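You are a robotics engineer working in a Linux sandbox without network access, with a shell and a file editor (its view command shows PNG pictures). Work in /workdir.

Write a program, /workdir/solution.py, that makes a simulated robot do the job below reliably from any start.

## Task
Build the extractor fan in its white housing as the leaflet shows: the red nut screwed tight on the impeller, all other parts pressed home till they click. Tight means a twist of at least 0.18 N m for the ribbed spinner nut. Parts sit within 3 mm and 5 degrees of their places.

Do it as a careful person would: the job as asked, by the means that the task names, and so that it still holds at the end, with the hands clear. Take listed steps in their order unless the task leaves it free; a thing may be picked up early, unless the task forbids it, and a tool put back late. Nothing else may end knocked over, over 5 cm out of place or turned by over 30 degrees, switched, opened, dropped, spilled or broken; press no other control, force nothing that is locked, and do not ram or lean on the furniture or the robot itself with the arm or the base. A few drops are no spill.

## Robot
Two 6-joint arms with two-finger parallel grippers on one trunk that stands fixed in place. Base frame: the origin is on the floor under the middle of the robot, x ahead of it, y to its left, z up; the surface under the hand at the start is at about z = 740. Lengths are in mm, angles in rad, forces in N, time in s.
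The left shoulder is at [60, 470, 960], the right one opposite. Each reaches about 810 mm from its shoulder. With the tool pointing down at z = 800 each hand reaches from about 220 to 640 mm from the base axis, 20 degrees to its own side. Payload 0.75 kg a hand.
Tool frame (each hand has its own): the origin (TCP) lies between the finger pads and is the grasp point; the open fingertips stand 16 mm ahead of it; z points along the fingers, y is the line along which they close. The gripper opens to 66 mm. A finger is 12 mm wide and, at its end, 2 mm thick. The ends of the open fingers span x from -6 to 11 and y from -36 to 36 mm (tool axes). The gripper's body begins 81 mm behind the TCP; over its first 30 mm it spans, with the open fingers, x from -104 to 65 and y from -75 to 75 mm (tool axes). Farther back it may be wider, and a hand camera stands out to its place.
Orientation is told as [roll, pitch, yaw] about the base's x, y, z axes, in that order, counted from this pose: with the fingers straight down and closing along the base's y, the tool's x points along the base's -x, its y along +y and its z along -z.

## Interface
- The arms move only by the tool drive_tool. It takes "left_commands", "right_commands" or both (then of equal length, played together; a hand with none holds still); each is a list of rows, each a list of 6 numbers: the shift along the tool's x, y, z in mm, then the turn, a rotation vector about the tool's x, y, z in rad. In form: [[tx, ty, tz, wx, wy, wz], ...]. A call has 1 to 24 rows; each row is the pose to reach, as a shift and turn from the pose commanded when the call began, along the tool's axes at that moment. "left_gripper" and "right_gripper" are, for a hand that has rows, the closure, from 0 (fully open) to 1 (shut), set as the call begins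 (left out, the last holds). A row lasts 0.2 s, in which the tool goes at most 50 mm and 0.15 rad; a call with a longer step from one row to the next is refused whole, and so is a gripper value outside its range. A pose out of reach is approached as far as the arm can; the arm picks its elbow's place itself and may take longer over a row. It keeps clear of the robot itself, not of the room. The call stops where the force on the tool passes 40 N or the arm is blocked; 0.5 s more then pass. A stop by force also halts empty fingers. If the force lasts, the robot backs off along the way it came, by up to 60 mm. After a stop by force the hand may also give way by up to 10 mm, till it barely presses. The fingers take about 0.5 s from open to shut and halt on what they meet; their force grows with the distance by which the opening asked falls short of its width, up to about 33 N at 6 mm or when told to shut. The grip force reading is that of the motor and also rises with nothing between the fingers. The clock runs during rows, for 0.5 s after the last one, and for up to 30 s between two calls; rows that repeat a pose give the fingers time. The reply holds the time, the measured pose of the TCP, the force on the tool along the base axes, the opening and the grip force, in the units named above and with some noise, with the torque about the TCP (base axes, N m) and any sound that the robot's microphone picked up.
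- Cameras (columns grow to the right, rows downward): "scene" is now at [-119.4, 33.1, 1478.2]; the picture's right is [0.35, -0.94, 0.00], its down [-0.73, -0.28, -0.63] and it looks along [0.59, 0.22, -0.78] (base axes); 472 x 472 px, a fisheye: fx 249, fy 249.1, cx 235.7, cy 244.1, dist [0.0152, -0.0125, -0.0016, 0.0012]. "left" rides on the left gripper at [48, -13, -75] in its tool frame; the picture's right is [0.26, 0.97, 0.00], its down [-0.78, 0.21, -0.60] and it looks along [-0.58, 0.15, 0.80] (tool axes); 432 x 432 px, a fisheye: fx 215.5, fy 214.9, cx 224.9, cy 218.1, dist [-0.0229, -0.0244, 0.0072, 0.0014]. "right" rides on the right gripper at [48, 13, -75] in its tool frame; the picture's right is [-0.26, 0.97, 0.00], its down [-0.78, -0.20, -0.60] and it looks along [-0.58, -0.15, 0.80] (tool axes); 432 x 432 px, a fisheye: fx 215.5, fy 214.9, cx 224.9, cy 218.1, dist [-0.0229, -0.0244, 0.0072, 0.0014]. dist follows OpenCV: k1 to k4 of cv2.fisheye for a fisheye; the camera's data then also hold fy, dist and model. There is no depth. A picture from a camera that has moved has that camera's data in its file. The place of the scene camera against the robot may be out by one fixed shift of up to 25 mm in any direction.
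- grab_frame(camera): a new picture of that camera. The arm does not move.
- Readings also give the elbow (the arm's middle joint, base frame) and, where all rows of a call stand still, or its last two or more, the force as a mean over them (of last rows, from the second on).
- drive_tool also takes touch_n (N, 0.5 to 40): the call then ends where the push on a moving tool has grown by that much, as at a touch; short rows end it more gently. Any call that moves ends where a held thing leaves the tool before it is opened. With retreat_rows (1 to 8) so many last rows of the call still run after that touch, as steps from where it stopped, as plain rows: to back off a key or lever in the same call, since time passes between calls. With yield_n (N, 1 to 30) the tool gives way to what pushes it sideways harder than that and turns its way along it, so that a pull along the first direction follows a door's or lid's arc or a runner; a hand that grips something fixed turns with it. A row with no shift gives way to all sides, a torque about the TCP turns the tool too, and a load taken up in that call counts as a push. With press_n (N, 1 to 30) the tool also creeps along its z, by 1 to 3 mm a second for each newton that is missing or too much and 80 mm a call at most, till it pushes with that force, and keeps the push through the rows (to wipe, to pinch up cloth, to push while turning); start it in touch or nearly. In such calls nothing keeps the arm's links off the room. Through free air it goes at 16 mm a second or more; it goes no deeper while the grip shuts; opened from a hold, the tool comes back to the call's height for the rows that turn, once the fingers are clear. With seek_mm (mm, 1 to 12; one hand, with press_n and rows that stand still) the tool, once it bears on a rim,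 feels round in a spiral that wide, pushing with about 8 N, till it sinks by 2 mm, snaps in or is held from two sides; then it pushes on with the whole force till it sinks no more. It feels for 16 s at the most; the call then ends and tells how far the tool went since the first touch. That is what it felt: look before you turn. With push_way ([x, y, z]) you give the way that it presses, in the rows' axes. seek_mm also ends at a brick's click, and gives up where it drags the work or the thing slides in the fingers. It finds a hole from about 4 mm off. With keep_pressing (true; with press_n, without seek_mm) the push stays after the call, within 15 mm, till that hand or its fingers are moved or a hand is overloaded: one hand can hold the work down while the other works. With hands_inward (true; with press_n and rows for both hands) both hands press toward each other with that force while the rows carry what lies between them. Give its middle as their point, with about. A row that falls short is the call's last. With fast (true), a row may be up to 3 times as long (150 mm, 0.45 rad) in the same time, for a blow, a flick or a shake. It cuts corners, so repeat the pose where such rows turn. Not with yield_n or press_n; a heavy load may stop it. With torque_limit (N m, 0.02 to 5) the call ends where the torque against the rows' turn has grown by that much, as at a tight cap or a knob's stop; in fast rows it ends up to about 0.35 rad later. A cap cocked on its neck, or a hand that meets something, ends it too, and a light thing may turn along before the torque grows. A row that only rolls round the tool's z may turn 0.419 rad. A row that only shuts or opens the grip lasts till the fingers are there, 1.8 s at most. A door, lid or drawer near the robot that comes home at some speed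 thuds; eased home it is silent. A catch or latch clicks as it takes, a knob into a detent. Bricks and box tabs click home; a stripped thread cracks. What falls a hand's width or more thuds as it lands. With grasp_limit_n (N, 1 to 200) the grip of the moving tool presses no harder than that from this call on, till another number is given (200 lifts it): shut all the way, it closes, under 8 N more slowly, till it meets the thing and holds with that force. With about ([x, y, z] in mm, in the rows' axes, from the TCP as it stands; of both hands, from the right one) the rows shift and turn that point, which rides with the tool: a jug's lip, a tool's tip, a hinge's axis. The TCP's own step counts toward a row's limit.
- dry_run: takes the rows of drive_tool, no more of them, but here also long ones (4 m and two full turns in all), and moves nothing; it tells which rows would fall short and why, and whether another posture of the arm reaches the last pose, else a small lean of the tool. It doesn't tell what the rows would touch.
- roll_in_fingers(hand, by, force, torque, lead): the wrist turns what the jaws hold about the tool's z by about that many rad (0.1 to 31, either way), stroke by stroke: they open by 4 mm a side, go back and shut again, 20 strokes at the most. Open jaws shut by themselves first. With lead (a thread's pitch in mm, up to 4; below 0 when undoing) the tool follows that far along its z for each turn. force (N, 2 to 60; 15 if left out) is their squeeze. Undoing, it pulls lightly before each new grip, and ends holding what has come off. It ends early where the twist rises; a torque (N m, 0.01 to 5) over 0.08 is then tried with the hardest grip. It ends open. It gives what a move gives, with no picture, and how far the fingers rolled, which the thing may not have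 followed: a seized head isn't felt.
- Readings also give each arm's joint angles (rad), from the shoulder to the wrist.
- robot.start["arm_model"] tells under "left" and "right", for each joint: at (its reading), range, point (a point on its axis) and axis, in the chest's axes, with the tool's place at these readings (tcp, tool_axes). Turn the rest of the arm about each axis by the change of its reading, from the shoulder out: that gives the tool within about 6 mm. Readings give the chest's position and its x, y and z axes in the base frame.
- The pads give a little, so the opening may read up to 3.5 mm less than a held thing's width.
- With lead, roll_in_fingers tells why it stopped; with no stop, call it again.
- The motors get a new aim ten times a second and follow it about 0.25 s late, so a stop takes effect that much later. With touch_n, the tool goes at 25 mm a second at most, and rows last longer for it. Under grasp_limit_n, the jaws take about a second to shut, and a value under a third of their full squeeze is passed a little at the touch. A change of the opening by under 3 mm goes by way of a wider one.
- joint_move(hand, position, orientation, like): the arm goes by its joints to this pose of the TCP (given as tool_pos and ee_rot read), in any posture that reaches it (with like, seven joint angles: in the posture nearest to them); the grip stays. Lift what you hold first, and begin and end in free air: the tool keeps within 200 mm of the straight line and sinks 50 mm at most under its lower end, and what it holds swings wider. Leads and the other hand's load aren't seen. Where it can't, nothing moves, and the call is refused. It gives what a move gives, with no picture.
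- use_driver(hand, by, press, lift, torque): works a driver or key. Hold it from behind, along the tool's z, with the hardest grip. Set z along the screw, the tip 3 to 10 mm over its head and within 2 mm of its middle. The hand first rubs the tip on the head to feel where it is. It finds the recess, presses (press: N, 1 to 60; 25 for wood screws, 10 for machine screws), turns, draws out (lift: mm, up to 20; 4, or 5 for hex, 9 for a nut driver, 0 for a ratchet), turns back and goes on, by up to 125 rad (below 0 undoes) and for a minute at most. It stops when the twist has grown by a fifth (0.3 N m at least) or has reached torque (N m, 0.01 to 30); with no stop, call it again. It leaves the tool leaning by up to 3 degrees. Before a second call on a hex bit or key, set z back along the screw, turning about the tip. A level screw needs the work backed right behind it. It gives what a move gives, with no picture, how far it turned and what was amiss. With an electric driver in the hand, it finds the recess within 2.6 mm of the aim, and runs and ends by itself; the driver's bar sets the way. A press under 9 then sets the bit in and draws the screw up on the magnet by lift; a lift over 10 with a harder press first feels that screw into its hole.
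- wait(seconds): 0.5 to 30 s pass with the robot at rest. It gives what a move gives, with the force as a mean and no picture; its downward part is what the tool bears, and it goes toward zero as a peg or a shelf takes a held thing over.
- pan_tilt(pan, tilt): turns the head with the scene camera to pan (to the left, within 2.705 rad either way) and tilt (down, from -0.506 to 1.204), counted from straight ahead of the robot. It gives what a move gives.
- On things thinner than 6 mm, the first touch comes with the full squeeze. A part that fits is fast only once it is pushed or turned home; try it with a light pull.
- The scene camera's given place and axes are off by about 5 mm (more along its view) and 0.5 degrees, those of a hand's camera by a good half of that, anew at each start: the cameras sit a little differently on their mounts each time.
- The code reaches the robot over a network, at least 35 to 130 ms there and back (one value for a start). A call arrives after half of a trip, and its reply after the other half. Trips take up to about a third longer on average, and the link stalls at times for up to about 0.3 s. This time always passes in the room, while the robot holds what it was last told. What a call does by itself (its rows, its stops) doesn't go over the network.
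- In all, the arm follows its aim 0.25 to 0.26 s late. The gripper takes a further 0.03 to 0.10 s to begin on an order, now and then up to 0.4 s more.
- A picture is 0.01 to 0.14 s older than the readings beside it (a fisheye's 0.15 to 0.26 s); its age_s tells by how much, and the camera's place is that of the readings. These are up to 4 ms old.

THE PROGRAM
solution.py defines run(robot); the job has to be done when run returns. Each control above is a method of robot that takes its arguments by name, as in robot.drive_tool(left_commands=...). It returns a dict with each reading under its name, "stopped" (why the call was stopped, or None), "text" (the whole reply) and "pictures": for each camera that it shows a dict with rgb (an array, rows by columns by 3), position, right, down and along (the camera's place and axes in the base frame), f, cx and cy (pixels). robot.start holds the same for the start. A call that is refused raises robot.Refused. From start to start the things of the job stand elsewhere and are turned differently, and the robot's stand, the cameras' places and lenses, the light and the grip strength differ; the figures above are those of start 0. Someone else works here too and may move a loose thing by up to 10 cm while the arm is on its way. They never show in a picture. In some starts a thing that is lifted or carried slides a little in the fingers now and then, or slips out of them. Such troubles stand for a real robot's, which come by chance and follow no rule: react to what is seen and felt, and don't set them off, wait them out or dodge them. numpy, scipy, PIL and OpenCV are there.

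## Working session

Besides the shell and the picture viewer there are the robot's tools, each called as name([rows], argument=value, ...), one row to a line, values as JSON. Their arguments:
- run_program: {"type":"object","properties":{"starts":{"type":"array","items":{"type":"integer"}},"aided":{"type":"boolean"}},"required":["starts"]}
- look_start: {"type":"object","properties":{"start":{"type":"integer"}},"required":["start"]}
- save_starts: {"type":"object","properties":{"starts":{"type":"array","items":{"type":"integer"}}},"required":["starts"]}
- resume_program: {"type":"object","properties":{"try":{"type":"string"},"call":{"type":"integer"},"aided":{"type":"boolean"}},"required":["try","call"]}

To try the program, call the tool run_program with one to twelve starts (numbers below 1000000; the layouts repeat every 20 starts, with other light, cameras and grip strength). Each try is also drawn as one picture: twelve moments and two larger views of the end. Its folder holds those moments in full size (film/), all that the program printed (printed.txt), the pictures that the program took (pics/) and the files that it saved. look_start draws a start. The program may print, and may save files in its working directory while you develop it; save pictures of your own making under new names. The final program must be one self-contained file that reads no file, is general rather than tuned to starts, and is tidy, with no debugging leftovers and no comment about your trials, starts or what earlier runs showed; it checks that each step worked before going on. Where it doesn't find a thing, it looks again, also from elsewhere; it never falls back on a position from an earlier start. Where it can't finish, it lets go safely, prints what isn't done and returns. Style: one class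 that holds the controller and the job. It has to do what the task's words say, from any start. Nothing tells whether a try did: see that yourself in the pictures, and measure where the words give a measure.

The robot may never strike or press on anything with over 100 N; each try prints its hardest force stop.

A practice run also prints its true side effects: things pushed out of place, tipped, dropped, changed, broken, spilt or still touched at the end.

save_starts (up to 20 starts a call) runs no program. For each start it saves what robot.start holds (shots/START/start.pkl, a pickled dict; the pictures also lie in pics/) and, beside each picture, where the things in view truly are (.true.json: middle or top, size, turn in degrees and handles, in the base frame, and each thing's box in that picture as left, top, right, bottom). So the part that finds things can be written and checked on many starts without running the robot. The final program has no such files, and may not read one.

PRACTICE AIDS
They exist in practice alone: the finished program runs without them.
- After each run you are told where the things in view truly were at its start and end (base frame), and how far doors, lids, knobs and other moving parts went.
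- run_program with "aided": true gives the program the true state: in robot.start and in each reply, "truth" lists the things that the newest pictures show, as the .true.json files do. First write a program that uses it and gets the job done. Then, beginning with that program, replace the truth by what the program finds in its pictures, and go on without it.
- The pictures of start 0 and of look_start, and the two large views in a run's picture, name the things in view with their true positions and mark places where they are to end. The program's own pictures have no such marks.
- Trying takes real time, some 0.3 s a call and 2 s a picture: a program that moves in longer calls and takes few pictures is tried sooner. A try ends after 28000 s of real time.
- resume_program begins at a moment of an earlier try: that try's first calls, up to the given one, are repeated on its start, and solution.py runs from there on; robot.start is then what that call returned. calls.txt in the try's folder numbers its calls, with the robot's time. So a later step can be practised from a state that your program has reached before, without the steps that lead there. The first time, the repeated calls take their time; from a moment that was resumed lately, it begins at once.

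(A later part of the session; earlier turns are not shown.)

```bash
cd /workdir; cat src/g_job.py src/h_slats.py src/i_build.py; cat dev/hooks.py dev/e14.py dev/e24.py
```

```text
    # ------------------------------------------------------------ the nut

    def nut_grip(self, hand, turn, height=2.):
        """The tool pose around the nut on the shaft, `turn` degrees off the arm's own direction."""
        axis = apply(self.places['nut'], [0, 0, height])
        axes = leaning(bearing(hand, axis) + turn, 48)
        return pose(axes, axis + 4 * unit(axes[:, 2] * [1, 1, 0]) - axes @ TIP)

    def grip_height(self, hand):
        """How far the fingertips are above the nut's foot."""
        return apply(self.tool(hand), TIP)[2] - self.places['nut'][2, 3]

    def nut_turn(self, hand):
        """By how many degrees the hand is turned off the arm's own direction to the nut."""
        return heading_of(self.tool(hand)) - bearing(hand, self.housing[:3, 3])

    def swing(self, hand, poses, **options):
        """Takes the hand through a row of true poses."""
        path = [self.arms[hand].q]
        for T in poses:
            path.append(self.motor_angles(hand, T, path[-1]))
        return self.follow(hand, path[1:], **options)

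    def watch_nut(self, hand):
        """Brings the other hand to where it sees the nut and is out of the way of the strokes."""
        self.watch(OTHER[hand], self.places['nut'][:3, 3],
                   [shift(z=z) @ self.nut_grip(hand, turn) for turn in (-42, -20, 0, 38) for z in (0, 25)])

    def surround_nut(self, hand, turn, height=2., within=2.):
        """Brings the open jaws to both sides of the nut on the shaft. Tells whether they are there."""
        goal = self.nut_grip(hand, turn, height)
        if norm(apply(self.tool(hand), TIP) - apply(goal, TIP)) > 14 or self.arms[hand].width < 30:
            self.go(hand, shift(z=25) @ goal, 40)
            self.move(hand, goal, 8)
        else:
            self.swing(hand, [self.nut_grip(hand, angle, height) for angle in steps(self.nut_turn(hand), turn, 8.5)])
        return self.settle(hand, goal, within, within, .04, tries=5) < 2 / within

    def turn_nut(self, hand, firm):
        """Grips the nut, turns it on and lets go. Tells whether the fingers kept to it, clear of the impeller.

        The hand bears down meanwhile, for a slight pull to the side is enough to unseat the motor.
        """
        arm, kept = self.arms[hand], False
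        self.bear(hand, 1., width=0, grasp_limit_n=7.5)
        if -1.5 < self.grip_height(hand) < 5.5:
            if firm:
                self.set_jaws(hand, 0, 2, grasp_limit_n=200)
            start, axis = self.tool(hand), self.housing[:3, 3]
            angles = steps(0, (-30 if firm else -38) - self.nut_turn(hand), 3.5 if firm else 5.5)
            self.swing(hand, [turned(start, rot_z(np.radians(angle)), axis) for angle in angles],
                       force=6.5 if firm else 2.)
            kept = arm.width > 21 and self.grip_height(hand) > -.8
        self.note('stroke', firm, kept, arm.width, apply(self.tool(hand), TIP) - self.places['nut'][:3, 3], self.catches, _nut(self) if firm else '')
        if firm or arm.unsure:
            self.bear(hand, width=35)
        else:
            self.set_jaws(hand, 35, 1)
        if arm.unsure:
            self.aim_exactly(hand, arm.aim)
        return kept

    def light_stroke(self, hand):
        self.press_home('nut')
        if self.surround_nut(hand, 38):
            self.turn_nut(hand, firm=False)

    def firm_stroke(self, hand):
        """One short stroke with the full grip. Tells whether the nut withstood it, so that the whole rotor turned."""
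        self.press_home('nut')
        if not self.surround_nut(hand, 10, height=3.2, within=1.2):
            return False
        before = self.blade_angle(hand)
        kept = self.turn_nut(hand, firm=True)
        gone = (before - self.blade_angle(hand) + .12) % MODELS['impeller'].period - .12
        self.note('blades', np.degrees(gone))
        return kept and gone > .1

    def blade_angle(self, hand):
        """The turn of the impeller on the shaft, or NaN if it isn't seen."""
        guesses = [self.places['impeller'] @ turn for turn in turns(8, MODELS['impeller'].period)]
        found = self.measure('impeller', guesses[:1], [hand], [.7, .7, .7, 0, 0, .3], guesses[1:])
        return np.nan if found is None else yaw_of(found)

    def start_nut(self, hand, seat):
        """Stands the held nut on the shaft, with a grip so light that it finds its own way, and starts the thread."""
        self.set_jaws(hand, 0, 3, grasp_limit_n=1.5)
        self.measure_held(hand)
        self.arms[hand].part, self.places['nut'] = None, shift(z=7.5) @ seat
        self.approach(hand, seat, 13, .5)
        for _ in range(2):
            self.lower(hand, seat, 6.5, 0, step=1.5)
        self.watch_nut(hand)
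        self.turn_nut(hand, firm=False)

    def nut_height(self, hand):
        """Measures how far the nut on the shaft still stands off the impeller."""
        seat, last = self.housing @ shift(*JOBS['nut'].seat), self.places['nut']
        for _ in range(2):
            found = self.measure('nut', [last], HANDS, [1.5, 1.5, 3, .02, .02, 0], [shift(z=-3) @ last])
            if found is not None and norm((found - seat)[:2, 3]) < 3.5:
                self.places['nut'] = shift(z=max((found - seat)[2, 3], 0)) @ seat
                return (found - seat)[2, 3]
            self.lift(hand, 20)
        self.seated.remove('nut')
        raise Setback('the nut is not on the shaft')

    def tighten_nut(self, hand):
        """Runs the nut down the shaft with light strokes, then pulls it tight with firm ones.

        The motor yields in its seat at about 0.25 N m, well above the twist that the nut needs. So the nut is tight
        once several firm strokes have turned the whole rotor instead of the nut.
        """
        if self.setbacks:
            self.watch_nut(hand)
            self.surround_nut(hand, 0)
        before, height = np.inf, self.nut_height(hand)
        while height > 1.3:
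            if height > before - .15:
                raise Setback('the nut does not run down the shaft')
            for _ in range(int(np.clip((height - .7) / STROKE, 4, 10))):
                self.light_stroke(hand)
                self.places['nut'] = shift(z=-.9 * STROKE) @ self.places['nut']
            before, height = height, self.nut_height(hand)
        self.note('checkpoint', 'nutdown')
        self.places['nut'] = self.housing @ shift(*JOBS['nut'].seat)
        for _ in range(int(max(height, 0) / STROKE) + 2):
            self.light_stroke(hand)
        withstood = 0
        for _ in range(24):
            if withstood < 5 and not self.cracked:
                withstood += self.firm_stroke(hand)
        tight = withstood == 5 and not self.cracked and self.nut_height(hand) < 1.5
        self.lift(hand, 35)
        self.press_hub(10.)
        if not tight or self.catches > 1:
            raise Setback('the nut is not tight')

    # ------------------------------------------------------------ the slats

    def least_sway(self, hand, slat, held, elbow):
        """By how many degrees a held slat has to tip about its length for the hand to reach this place; or None."""
        for sway in sorted(range(-20, 21, 2), key=abs):
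            tool = tipped(slat, sway, 0, 10) @ inverse(held)
            if all(self.reachable(hand, shift(z=z) @ tool, elbow=elbow) for z in (0, 25)):
                return sway

    def slat_seat(self, hand):
        """The held slat's pose in its slots, tipped as far as the arm's reach demands."""
        arm = self.arms[hand]
        seat = self.housing @ shift(*JOBS[arm.part].seat)
        sway = self.least_sway(hand, tipped(seat, 0, DIP), arm.held, .53)
        return tipped(seat, 20 if sway is None else sway, 0)

    def plan_slat(self, hand, name):
        """The grip on the next slat in the stand that needs the least tipping and stretching; or None."""
        job, options = JOBS[name], []
        notch, seat = self.places['stand'] @ shift(NOTCHES[self.stock[0]], 0, 10), self.housing @ shift(*job.seat)
        for lean, along, start in product(job.leans, (0, 15, 30, 49), turns(2, 2 * np.pi)):
            axes = leaning(-90, lean)
            held = inverse(pose(axes, job.corner + [0, along, 0] - axes @ TIP))
            sways = [self.least_sway(hand, notch @ start, held, .45), self.least_sway(hand, seat, held, .55)]
            goal = tipped(notch @ start, sways[0] or 0, 0, 14) @ inverse(held)
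            if None not in sways and self.room(goal, 22, self.obstacles(['stand'])) > 12:
                turn = abs(wrap(heading_of(goal) + 90, 360))
                stretch = max(.92 - self.motor_angles(hand, tipped(seat, sways[1], 0) @ inverse(held))[2], 0)
                options.append((abs(sways[0]) + abs(sways[1]) + 25 * stretch + along / 12 + abs(lean - 48) / 20 + turn / 90,
                                Record(goal=goal, held=held, square=not sways[0])))
        return min(options, key=lambda option: option[0])[1] if options else None

    def fetch_slat(self, name):
        """Draws the next slat out of the stand."""
        hand = JOBS[name].hand
        arm = self.arms[hand]
        for _ in range(6):
            if arm.part:
                return
            grip = 'stand' in self.places and self.plan_slat(hand, name)
            if not grip:
                self.locate('stand')
            elif self.close_in(hand, 'stand', grip.goal, 22, (80, 30, 6, 0)) is not None:
                self.bear(hand, rest=0)
                self.set_jaws(hand, 0 if grip.square else 3.5, 4, grasp_limit_n=200)
                self.note('gripped', name, arm.width, to_twist(grip.held) * [1, 1, 1, 57, 57, 57], grip.square)
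                self.lift(hand, 30, 8)
                self.set_jaws(hand, 0, 2)
                if 2 < arm.width < 6:
                    self.stock = self.stock[1:]
                    arm.part, arm.gripped, arm.held, arm.then = name, arm.width, grip.held, None
                else:
                    self.set_jaws(hand, 22)
        raise Setback(f'the {name} could not be picked up')

    def slat_ends(self, name, seat, cameras):
        """How high a slat's left and right ends stand over their places, or None if it isn't seen at its slots.

        A slat that is still held can only have turned about the grip.
        """
        hand = JOBS[name].hand
        arm = self.arms[hand]
        if arm.part:
            along = apply(inverse(arm.held), TIP)[1]
            pivot = pose(seat[:3, :3], apply(self.tool(hand) @ arm.held, [0, along, 0]))
            guesses = [tipped(pivot, 0, pitch) @ shift(y=-along) for pitch in (*range(-8, 9, 2), 11, 14, 17)]
            found = self.measure(name, guesses, cameras, [.6, 1.5, 1, .04, .003, .003], reaches=(5, 3, 2, 1.5))
        else:
            guesses = [shift(y=(left - right) / 8, z=(left + right) / 2) @ tipped(seat, 0, (left - right) / 2.1)
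                       for left, right in product((2, 6, 10, 14), repeat=2)]
            found = self.measure(name, guesses[:1], cameras, [.6, 1.5, 2, .04, .003, .003], guesses[1:])
        return None if found is None else apply(inverse(seat) @ found, [[0, 60, 0], [0, -60, 0]])[:, 2]

    def slat_is_down(self, name):
        self.rest('left')
        self.watch('right', self.places[name][:3, 3], [])
        ends = self.slat_ends(name, self.places[name], ['right'])
        return ends is not None and ends.max() < 4

    def dip_slat(self, hand, seat):
        """Dips the held slat's far end into its slot, and slides it on till the near end drops in too.

        A slat whose far end misses the slot turns in the fingers till it lies flat on the rim.
        """
        arm = self.arms[hand]
        rim, dipped = JOBS[arm.part].rim, tipped(seat, 0, DIP)
        for aside in (.5, -1, 2):
            start = shift(aside, 3.3) @ dipped
            self.approach(hand, start, rim + 6, point=(0, -60, 0))
            height = self.lower(hand, start, 5, 2.5, step=2.5)
            self.note('dipped', self.offset(hand, seat))
            if not rim - .7 < height < rim + 3:
                break
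            arm.held = tipped(arm.held, 0, -DIP * ramp(height, rim + 3, rim + 1))
        if height > 5:
            self.step_to(hand, shift(z=height - 2) @ self.swung(hand, dipped, 2.5), 2.5)
        self.sweep(hand, dipped, 2.5, 5, pull=12)

    def insert_slat(self, hand):
        """Brings the held slat into its slots, far enough for it to stay there when let go."""
        name = self.arms[hand].part
        job = JOBS[name]
        for out in (0, 0, 1.3, -1.3):
            self.present(hand, self.slat_seat(hand))
            seat = self.slat_seat(hand)
            aim = shift(x=out) @ seat
            self.dip_slat(hand, aim)
            for until, limit in ((4, job.limit), (1, job.limit + 3)):
                self.lower(hand, aim, until, limit, 2.5)
                self.bear(hand, 2.5)
                ends, offset = self.slat_ends(name, seat, [OTHER[hand]]), self.offset(hand, seat)
                self.note('ends', ends, offset[:3], np.degrees(self.arms[hand].q[2]))
                low, high = (offset[2], offset[2] + 7) if ends is None else sorted(ends)
                if low > -4 and high < job.rim - 2.5 and abs(offset[0]) < 4:
                    return
                if low <= -4 or high > job.rim - .5:
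                    break
            self.lift(hand, 22 - min(low, 0), 5)
        raise Setback(f'the {name} did not go into its slots')

    def fit_slat(self, name):
        """Takes a slat from the stand to its slots, and sees to it that both of its ends are down in them."""
        job = JOBS[name]
        seat = self.housing @ shift(*job.seat)
        if name in self.places:
            self.rest(job.hand)
            self.watch(OTHER[job.hand], seat[:3, 3], [])
        else:
            self.fetch_slat(name)
            self.insert_slat(job.hand)
            self.release(job.hand)
        ends = self.slat_ends(name, seat, HANDS)
        self.note('ends', ends)
        if ends is None:
            raise Setback(f'the {name} is not in its slots')
        self.places[name] = seat
        if ends.max() > job.rim - 3:
            self.press(name, 4., drag=9 * np.sign(ends[1] - ends[0]))
            raise Setback(f'the {name} caught on the rim of a slot')

    # ------------------------------------------------------------ the job

    def fit_part(self, name):
        """Puts one part in and makes it fast, going on from wherever an earlier attempt left off."""
        hand = JOBS[name].hand
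        if name not in self.seated:
            if name in SLATS:
                self.fit_slat(name)
            else:
                seat = self.fetch(name)
                self.present(hand, seat)
                if name == 'nut':
                    self.start_nut(hand, seat)
                else:
                    self.insert(hand, seat)
                    self.release(hand)
                    self.places[name] = self.housing @ shift(*JOBS[name].seat)
            self.seated.append(name)
            self.note('checkpoint', name.split()[0] + 'in')
        if name == 'nut':
            self.tighten_nut(hand)
        elif name in ('capacitor', 'timer', 'switch') + SLATS:
            self.press(name, 10. if name in SLATS else FIRMLY)
        if name == SLATS[-1]:
            self.press('cover', FIRMLY)
        self.press_home(name)

    def fit_all(self):
        """Fits the parts in the leaflet's order, each with a few attempts."""
        for name in JOBS:
            self.setbacks = 0
            while name not in self.done:
                try:
                    self.fit_part(name)
                    self.done.append(name)
                    self.note('RESULT', name, self.catches)
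                    self.note('checkpoint', name.split()[0])
                except (Setback, self.robot.Refused) as reason:
                    self.note('Setback', reason)
                    self.setbacks += 1
                    if self.setbacks > 4:
                        raise
                    print(f'Trying again: {reason}.')

    def withdraw(self):
        """Sets down whatever is still held and takes both hands clear of the work."""
        for hand, arm in self.arms.items():
            with suppress(Setback, self.robot.Refused):
                if arm.part:
                    self.put_down(hand)
            with suppress(Setback, self.robot.Refused):
                self.rest(hand)

    def build(self):
        try:
            self.learn_arms()
            self.survey('right', ('cover', 'nut', 'capacitor', 'timer', 'switch'))
            self.rest('right')
            self.survey('left', ('stand', 'impeller', 'motor'))
            self.note('checkpoint', 'survey')
            self.fit_all()
            print('The fan is built.')
        except (Setback, self.robot.Refused) as reason:
            print(f'Stopped: {reason}. Not done:', ', '.join(name for name in JOBS if name not in self.done))
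        self.withdraw()

import sys as _sys, pickle as _pickle, traceback as _tb, time as _time, base64 as _b64
np.set_printoptions(precision=2,suppress=True,linewidth=220,legacy='1.25')
_LOG=open('log.txt','w'); _PICS=[]
def _fmt(a):
    if isinstance(a,np.ndarray) and a.shape==(4,4): return 'T'+str(np.round(np.r_[a[:3,3],np.degrees(to_twist(a)[3:])],1))
    if isinstance(a,(float,np.floating)): return '%.2f'%a
    return str(a).replace('\n','')
def _state(b): return {k:v for k,v in vars(b).items() if k not in('robot','reply')}
def _note(self,*a):
    if a[0]=='picture':
        p=a[1]; p.index=len(_PICS); _PICS.append(p); p.tools={h:self.tool(h) for h in HANDS}; p.places=dict(self.places); p.held={h:(x.part,x.held) for h,x in self.arms.items()}; a=('picture',p.index,p.hand)
    if a[0]=='checkpoint':
        self.call('wait',seconds=.5); _pickle.dump((self.robot.n,_state(self)),open('ck_%s.pkl'%a[1],'wb'))
    _LOG.write('%.1f c%d '%(self.reply['time'],getattr(self.robot,'n',0))+' '.join(_fmt(x) for x in a)+'\n'); _LOG.flush()
FanBuilder.note=_note
class _Count:
    def __init__(s,r): s._r=r; s.n=0; s.start=r.start; s.Refused=r.Refused; s.replies=[]; s.last=r.start
    def __getattr__(s,k):
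        f=getattr(s._r,k)
        def g(**kw):
            r=f(**kw); s.n+=1
            s.replies.append((k,kw,{a:b for a,b in r.items() if a!='pictures'}))
            if k=='drive_tool':
                for h in HANDS:
                    if h+'_commands' not in kw and norm(np.array(r[h+'_tool_pos'])-s.last[h+'_tool_pos'])>4: _LOG.write('   c%d !! BUMP %s %s\n'%(s.n,h,np.array(r[h+'_tool_pos'])-s.last[h+'_tool_pos']))
            if 'left_tool_pos' in r: s.last=r
            extra=[l for l in r['text'].split('\n') if not any(l.startswith(w) for w in ('left','right','time','chest','head','taken','stops so','waited'))]
            if extra: _LOG.write('   c%d !! %s\n'%(s.n,' | '.join(extra)[:300]))
            if k=='grab_frame': s.last_truth=r.get('truth')
            if k=='grab_frame' and r.get('truth'):
                T=r['truth']['things'] if isinstance(r['truth'],dict) else r['truth']
                now={(t['name'],*t['centre'],t['yaw'],t['tilt']) for t in T}; new=now-getattr(_Count,'seen',set()); _Count.seen=now|getattr(_Count,'seen',set())
                if new and s.n>8: _LOG.write('   truth '+'; '.join('%s %d %d %d y%d t%d'%((t[0].replace('fan ','').replace(' module','').replace('ribbed spinner ','').replace('grille ',''),)+t[1:]) for t in sorted(new))+'\n')
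            return r
        return g
def _dump(b):
    pics=[{k:(v.astype(np.uint8) if k=='rgb' else None if k=='classes' else v) for k,v in vars(p).items() if not k.startswith('_')} for p in _PICS]
    _pickle.dump(dict(pics=pics,replies=b.robot.replies,state=_state(b)),open('dump.pkl','wb'))
def run(robot):
    b=FanBuilder(_Count(robot))
    if _RESUME:
        _Count.seen={(t['name'],*t['centre'],t['yaw'],t['tilt']) for t in robot.start.get('truth') or []}
        b.robot.n,st=_pickle.loads(_b64.b64decode(_RESUME)); st.pop("sounds",0); b.__dict__.update(st); b.take_reading(robot.start)
    try: experiment(b)
    except Exception: _LOG.write(' '.join('%s:%d'%(f.name,f.lineno) for f in _tb.extract_tb(_sys.exc_info()[2]))+' Error '+repr(_sys.exc_info()[1])+'\n'); print(_tb.format_exc()[-120:])
    _LOG.flush(); _dump(b)
def _nut(b,h='right'):
    T={t['name']:t for t in b.robot.grab_frame(camera=h).get('truth') or []}
    g=lambda n:T[n]['yaw'] if n in T else float('nan')
    n,m,i=g('ribbed spinner nut'),g('fan motor'),g('fan impeller')
    return 'n%.0f m%.0f i%.0f D%.0f z%s'%(n,m,i,(n-m+180)%360-180,T.get('ribbed spinner nut',{}).get('foot_top_z',[0])[0])
def experiment(b):
    if not _RESUME: return b.build()
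    try: b.fit_all()
    except Setback as e: print('Stopped',e)
    b.withdraw()
def _drop(b,name,rng):
    hand='left'; arm=b.arms[hand]
    b.fetch_slat(name)
    hover=shift(z=26)@b.slat_seat(hand)@inverse(arm.held); start=b.tool(hand); top=hover[2,3]+25
    a,c=shift(z=top-start[2,3])@start,shift(z=25)@hover
    u=rng.uniform(.15,1.1)
    if u<.2: b.move(hand,between(start,a,u/.2))
    else:
        b.rest('right'); b.move(hand,a); w=b.way(hand,a,c,25.); b.follow(hand,w[:max(int(len(w)*min((u-.2)/.7,1)),1)])
        if u>.9: b.move(hand,between(c,hover,(u-.9)/.25))
    at=b.tool(hand)@arm.held; arm.part=None
    b.set_jaws(hand,8,2); b.set_jaws(hand,0,2)
    b.note('DROP',name,u,at,arm.width)
    b.lift(hand,40)
    for turn,lean in ((-60,15),(0,-15),(60,15)):
        place=np.r_[at[:2,3],TABLE]
        b.go(hand,b.drawn_in(hand,b.viewpoint(hand,place+[0,0,40],280,leaning(bearing(hand,place)+turn,lean),16)),OPENING); b.look(hand)
        _PICS[-1].truth=b.robot.last_truth; _PICS[-1].stock=b.stock; _PICS[-1].at=at
def experiment(b):
    b.learn_arms(); b.survey('right',('cover','nut','capacitor','timer','switch')); b.rest('right'); b.survey('left',('stand','impeller','motor'))
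    rng=np.random.default_rng(int(abs(b.housing[0,3])*1000)%9973)
    try:
        for name in ('motor','impeller','cover'): b.fit_part(name)
    except Setback:
        b.setbacks=1
        for name in ('motor','impeller','cover'): b.fit_part(name)
    k=rng.integers(0,2)
    for name in SLATS[:k]: b.fit_part(name)
    for name in SLATS[k:]:
        with suppress(Setback): _drop(b,name,rng)
    b.withdraw()
```

```bash
cd /workdir; cat dev/t83.py; cat dev/t84.py; cat dev/ed.py; cat dev/lib.py; cat lg.sh st.sh; ls runs | tail -30
```

```text
exec(open('/workdir/dev/lib.py').read())
def cases(): return pickle.load(open('/tmp/c74.pkl','rb'))
SL=MODELS[SLATS[0]]
def find(state,pics):
    b=FanBuilder.__new__(FanBuilder); b.__dict__.update(state); p=pics[0]
    b.stock=p.stock; b.places=dict(p.places); centre=p.at[:3,3]
    for n in SLATS:
        if n not in b.seated: b.places.pop(n,None)
    b.places['stand']=b.refine(pics,'stand',b.places['stand']).pose
    things=[(body,T) for n,T in b.places.items() for body in getattr(b.model(n),'pieces',[b.model(n).hull])]+[(HOUSING.hull,b.housing)]
    for x in pics: x.classes=colour_classes(x,TABLE)
    seat=b.housing@shift(*JOBS[SLATS[4-len(b.stock)]].seat)
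    likely=[shift(y=(l-r)/8,z=(l+r)/2)@tipped(seat,0,(l-r)/2.1) for l,r in product((2,14),repeat=2)]
    return [],stray_slat(pics,centre,things,likely)
if __name__=='__main__':
    C=cases(); out=[]
    for k in range(int(sys.argv[1]),len(C),2):
        n,st,pics,T=C[k]; out.append((k,*find(st,pics)))
    pickle.dump(out,open('/tmp/r%s.pkl'%sys.argv[1],'wb'))
exec(open('/workdir/dev/t83.py').read().split("if __name__")[0])
C=cases(); ims=[]
for k,E,R in sorted(pickle.load(open('/tmp/r0.pkl','rb'))+pickle.load(open('/tmp/r1.pkl','rb')),key=lambda x:x[0]):
    n,st,pics,T=C[k]; out=[]; seen=[]
    R=sorted(R,key=lambda f:-f.score)
    for f in R:
        c=apply(f.pose,[0,0,10])
        if any(norm(c-s)<15 for s in seen): continue
        seen.append(c); t=min(T,key=lambda t:norm(c-t['centre']))
        out.append('%3.0f %.2f/%d b%.2f err%.0f t%.0f/%d'%(f.score,f.share,f.count,f.b,norm(c-t['centre']),np.degrees(np.arccos(min(abs(f.pose[2,2]),1))),t['tilt']))
    print(k,n[-3:],' | '.join(out[:3]))
    if str(k) in sys.argv[1:]:
        for x in pics: ims.append(view(x,np.r_[pics[0].at[:2,3],810],120,250,marks=[outline(x,SL,f.pose) for f in R[:1]]))
if ims: show(ims[:18],6)
def sub(p,old,new):
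    s=open(p).read(); assert old in s,(p,old); open(p,'w').write(s.replace(old,new,1))
def cut(p,a,b,new):
    s=open(p).read(); i=s.index(a); j=s.index(b,i) if b else len(s); open(p,'w').write(s[:i]+new+s[j:])
A,B,C,D,E,F,G,H,I=['/workdir/src/'+n+'.py' for n in 'a_geometry b_vision c_models d_control e_seeing f_handling g_job h_slats i_build'.split()]
import sys,glob,pickle,os
sys.path.insert(0,'/workdir/dev')
open('/tmp/all.py','w').write(''.join(open(f).read() for f in sorted(glob.glob('/workdir/src/[a-y]_*.py'))));exec(compile(open('/tmp/all.py').read(),'/tmp/all.py','exec'))
from zoom import tile
np.set_printoptions(precision=2,suppress=True,linewidth=200,legacy='1.25')
def load(run,replace=False):
    d=pickle.load(open(sorted(glob.glob(f'/workdir/runs/{run}*'))[0]+'/dump.pkl','rb'))
    P=[Record(**p) for p in d['pics']]
    for p in P: p.rgb=p.rgb.astype(np.float32)
    b=FanBuilder.__new__(FanBuilder); b.__dict__.update(d['state']); d['b']=b
    if replace:
        for p in P:
            if hasattr(p,'hand'): p.tool=forward(p.hand,b.true_angles(p.hand,p.q)); p.pose=p.tool@b.arms[p.hand].mount
    return P,d
def view(p,centre,half,size=400,up=(0,0,1),marks=(),gain=1.):
    """pinhole crop looking at centre, half-size in mm, upright"""
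    eye=p.pose[:3,3]; z=unit(np.asarray(centre,float)-eye); x=unit(np.cross(z,up)); y=np.cross(z,x); dist=norm(np.asarray(centre)-eye)
    u=(np.arange(size)+.5-size/2)/(size/2)*half
    X=np.asarray(centre)+u[None,:,None]*x+u[:,None,None]*y
    uv=project(p,X).astype(np.float32)
    im=cv2.remap(p.rgb,uv[...,0],uv[...,1],cv2.INTER_CUBIC)
    im=np.clip(255*(np.clip(im,0,255)/255)**(1/gain),0,255).astype(np.uint8)[...,::-1].copy()
    for pts,col in marks:
        d=np.asarray(pts)-eye
        if not len(d): continue
        d=d/(d@z)[:,None]*dist
        for a,b in zip(d@x,d@y):
            if abs(a)<half and abs(b)<half: cv2.circle(im,(int((a/half+1)*size/2*16-8),int((b/half+1)*size/2*16-8)),12,col,-1,cv2.LINE_AA,4)
    cv2.putText(im,'%s%d d%d'%(getattr(p,'hand','s')[0],getattr(p,'index',0),dist),(2,12),0,.45,(0,255,255))
    return im
def show(ims,cols,name='a'): cv2.imwrite(f'/workdir/v/{name}.png',tile(ims,cols))
def outline(p,model,T,col=(0,255,0),blockers=(),spacing=2.):
    return (apply(T,edge_points(p,model,T,blockers,spacing).points),col)
def crop_ray(p,centre,half,u,v,size=400):
    eye=p.pose[:3,3]; z=unit(np.asarray(centre,float)-eye); x=unit(np.cross(z,(0,0,1))); y=np.cross(z,x)
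    return eye,unit(np.asarray(centre)+((u%size)/size*2-1)*half*x+((v%size)/size*2-1)*half*y-eye)
def tri(rs):
    A=sum(np.eye(3)-np.outer(d,d) for e,d in rs); b=sum((np.eye(3)-np.outer(d,d))@e for e,d in rs); X=np.linalg.solve(A,b)
    return X,np.array([norm(np.cross(X-e,d)) for e,d in rs])
def on_axis(ray,xy,r=0.):
    """height where the ray meets the near side of a vertical cylinder (r=0: the axis)"""
    e,d=ray; t=(np.asarray(xy)-e[:2])@d[:2]/(d[:2]@d[:2])-r/norm(d[:2]); return (e+t*d)[2]
def on_z(ray,z):
    e,d=ray; return e+d*(z-e[2])/d[2]
def fit_dims(make,x0,pics,T,spread,free=None,reaches=(3,2,1.5,1.5),cam=.003,blockers=(),hold=2.):
    """fits model dimensions (dict) with the pose and small camera turns"""
    x=dict(x0); free=list(x) if free is None else free; pics=[Record(**vars(p)) for p in pics]; told=[p.pose.copy() for p in pics]; T0=T.copy()
    for reach in reaches:
        m=make(x); E=[match_edges(p,edge_points(p,m,T,blockers,2.),reach) for p in pics]
        rows=[];res=[];W=[]; n=len(free)+6+3*len(pics)
        for i,(p,e) in enumerate(zip(pics,E)):
            err=edge_error(p,e,T); J=np.zeros((len(err),n))
            for k,key in enumerate(free):
                e2=edge_points(p,make({**x,key:x[key]+.15}),T,blockers,.25); e1=edge_points(p,m,T,blockers,.25)
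                from scipy.spatial import cKDTree
                f=lambda ee:(lambda j:((ee.pixels[j]-e.pixels)*e.normal).sum(1))(cKDTree(np.c_[ee.points,ee.normal*3,ee.colour*3]).query(np.c_[e.points,e.normal*3,e.colour*3])[1])
                J[:,k]=np.clip((f(e2)-f(e1))/.15,-4,4)
            for k in range(6): J[:,len(free)+k]=(err-edge_error(p,e,T@from_twist(np.eye(6)[k]*1e-4)))/1e-4
            for k in range(3):
                q=Record(**vars(p)); q.pose=p.pose@from_twist(np.eye(6)[3+k]*1e-4); J[:,len(free)+6+3*i+k]=(err-edge_error(q,e,T))/1e-4
            rows.append(J);res.append(err);W.append(e.weight/(1+(err/(reach/3))**2))
        J=np.vstack(rows);r=np.concatenate(res);W=np.concatenate(W)
        sp=np.r_[[hold]*len(free),np.maximum(spread,1e-6),[cam]*3*len(pics)]
        cur=np.r_[[x[k]-x0[k] for k in free],to_twist(inverse(T0)@T),np.concatenate([to_twist(inverse(a)@p.pose)[3:] for a,p in zip(told,pics)])]
        Hs=J.T@(J*W[:,None])+np.diag(sp**-2.); dx=np.linalg.solve(Hs,J.T@(W*r)-cur/sp**2)
        for k,key in enumerate(free): x[key]+=dx[k]
        T=T@from_twist(dx[len(free):len(free)+6])
        for i,p in enumerate(pics): p.pose=p.pose@from_twist(np.r_[0,0,0,dx[len(free)+6+3*i:][:3]])
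    sd=np.sqrt(np.diag(np.linalg.inv(Hs)))
    print(' '.join('%s=%.2f(%.2f)'%(k,x[k],s) for k,s in zip(free,sd)),'| at',T[:3,3],'yaw %.1f'%np.degrees(yaw_of(T)),'rms %.2f'%np.sqrt((W*r*r).sum()/W.sum()))
    return x,T,pics
def ortho(p,T,x0,x1,y0,y1,s,z=0.,gain=1.,grid=10):
    xs=np.arange(x1,x0,-1/s); ys=np.arange(y1,y0,-1/s); Y,X=np.meshgrid(ys,xs)
    uv=project(p,apply(T,np.stack([X,Y,np.full_like(X,z)],-1))).astype(np.float32)
    im=cv2.remap(p.rgb,uv[...,0],uv[...,1],cv2.INTER_CUBIC); im=(255*(np.clip(im,0,255)/255)**(1/gain)).astype(np.uint8)[...,::-1].copy()
    if grid:
        for x in range(int(np.ceil(x0/grid))*grid,int(x1)+1,grid):
            for y in range(int(np.ceil(y0/grid))*grid,int(y1)+1,grid): cv2.circle(im,(int(round((y1-y)*s)),int(round((x1-x)*s))),2 if x==0 or y==0 else 1,(0,0,255),-1)
    return im
import json
def truth(start):
    T={}
    for f in glob.glob(f'/workdir/shots/{start%20}/pics/*.true.json'):
        for t in json.load(open(f))['things']: T[(t['name'],tuple(t['centre']))]=t
    out={}
    for key,nm in (('motor','motor'),('impeller','impeller'),('nut','nut'),('capac','capacitor'),('timer','timer'),('switch','switch'),('cover','cover'),('grille','slat')):
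        L=sorted([t for (n,c),t in T.items() if key in n],key=lambda t:t['centre'][0])
        for i,t in enumerate(L): out[nm+(str(i) if nm=='slat' else '')]=pose(rot_z(np.radians(t['yaw']+90)),[*t['centre'][:2],t['foot_top_z'][0]])
    return out
#!/bin/bash
grep -v -E "housing (left|right)|picture|calibrated| go |align|watch${2:+|$2}" $(ls -d /workdir/runs/$1* | head -1)/log.txt | cut -d' ' -f2- | tr -s ' ' | cut -c1-190
#!/bin/bash
for d in /workdir/runs/$1*; do echo "$(basename $d): $(grep -E "Error|stopped in|heard: .*(thud|crack)|Setback|refused" $d/log.txt | sed -E 's/^[0-9.]+ //; s/ slat//; s/\(the readings.*//; s/; the comm.*//' | tr -s ' ' | cut -c1-200 | tr '\n' ';') | $(grep RESULT $d/log.txt | awk '{printf "%s ",$2}') | D: $(grep -E "stroke True" $d/log.txt | grep -o -E "D-?[0-9]+" | tr -d D | tr '\n' ' ')"; done
070_start81
070_start86
070_start87
070_start89
070_start90
070_start91
070_start92
071_start91
072_start80
072_start93
072_start94
072_start95
072_start96
072_start97
072_start98
072_start99
073_start100
073_start101
073_start102
073_start103
073_start104
073_start105
073_start106
073_start107
074_start108
074_start109
074_start110
074_start111
074_start112
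074_start113
```

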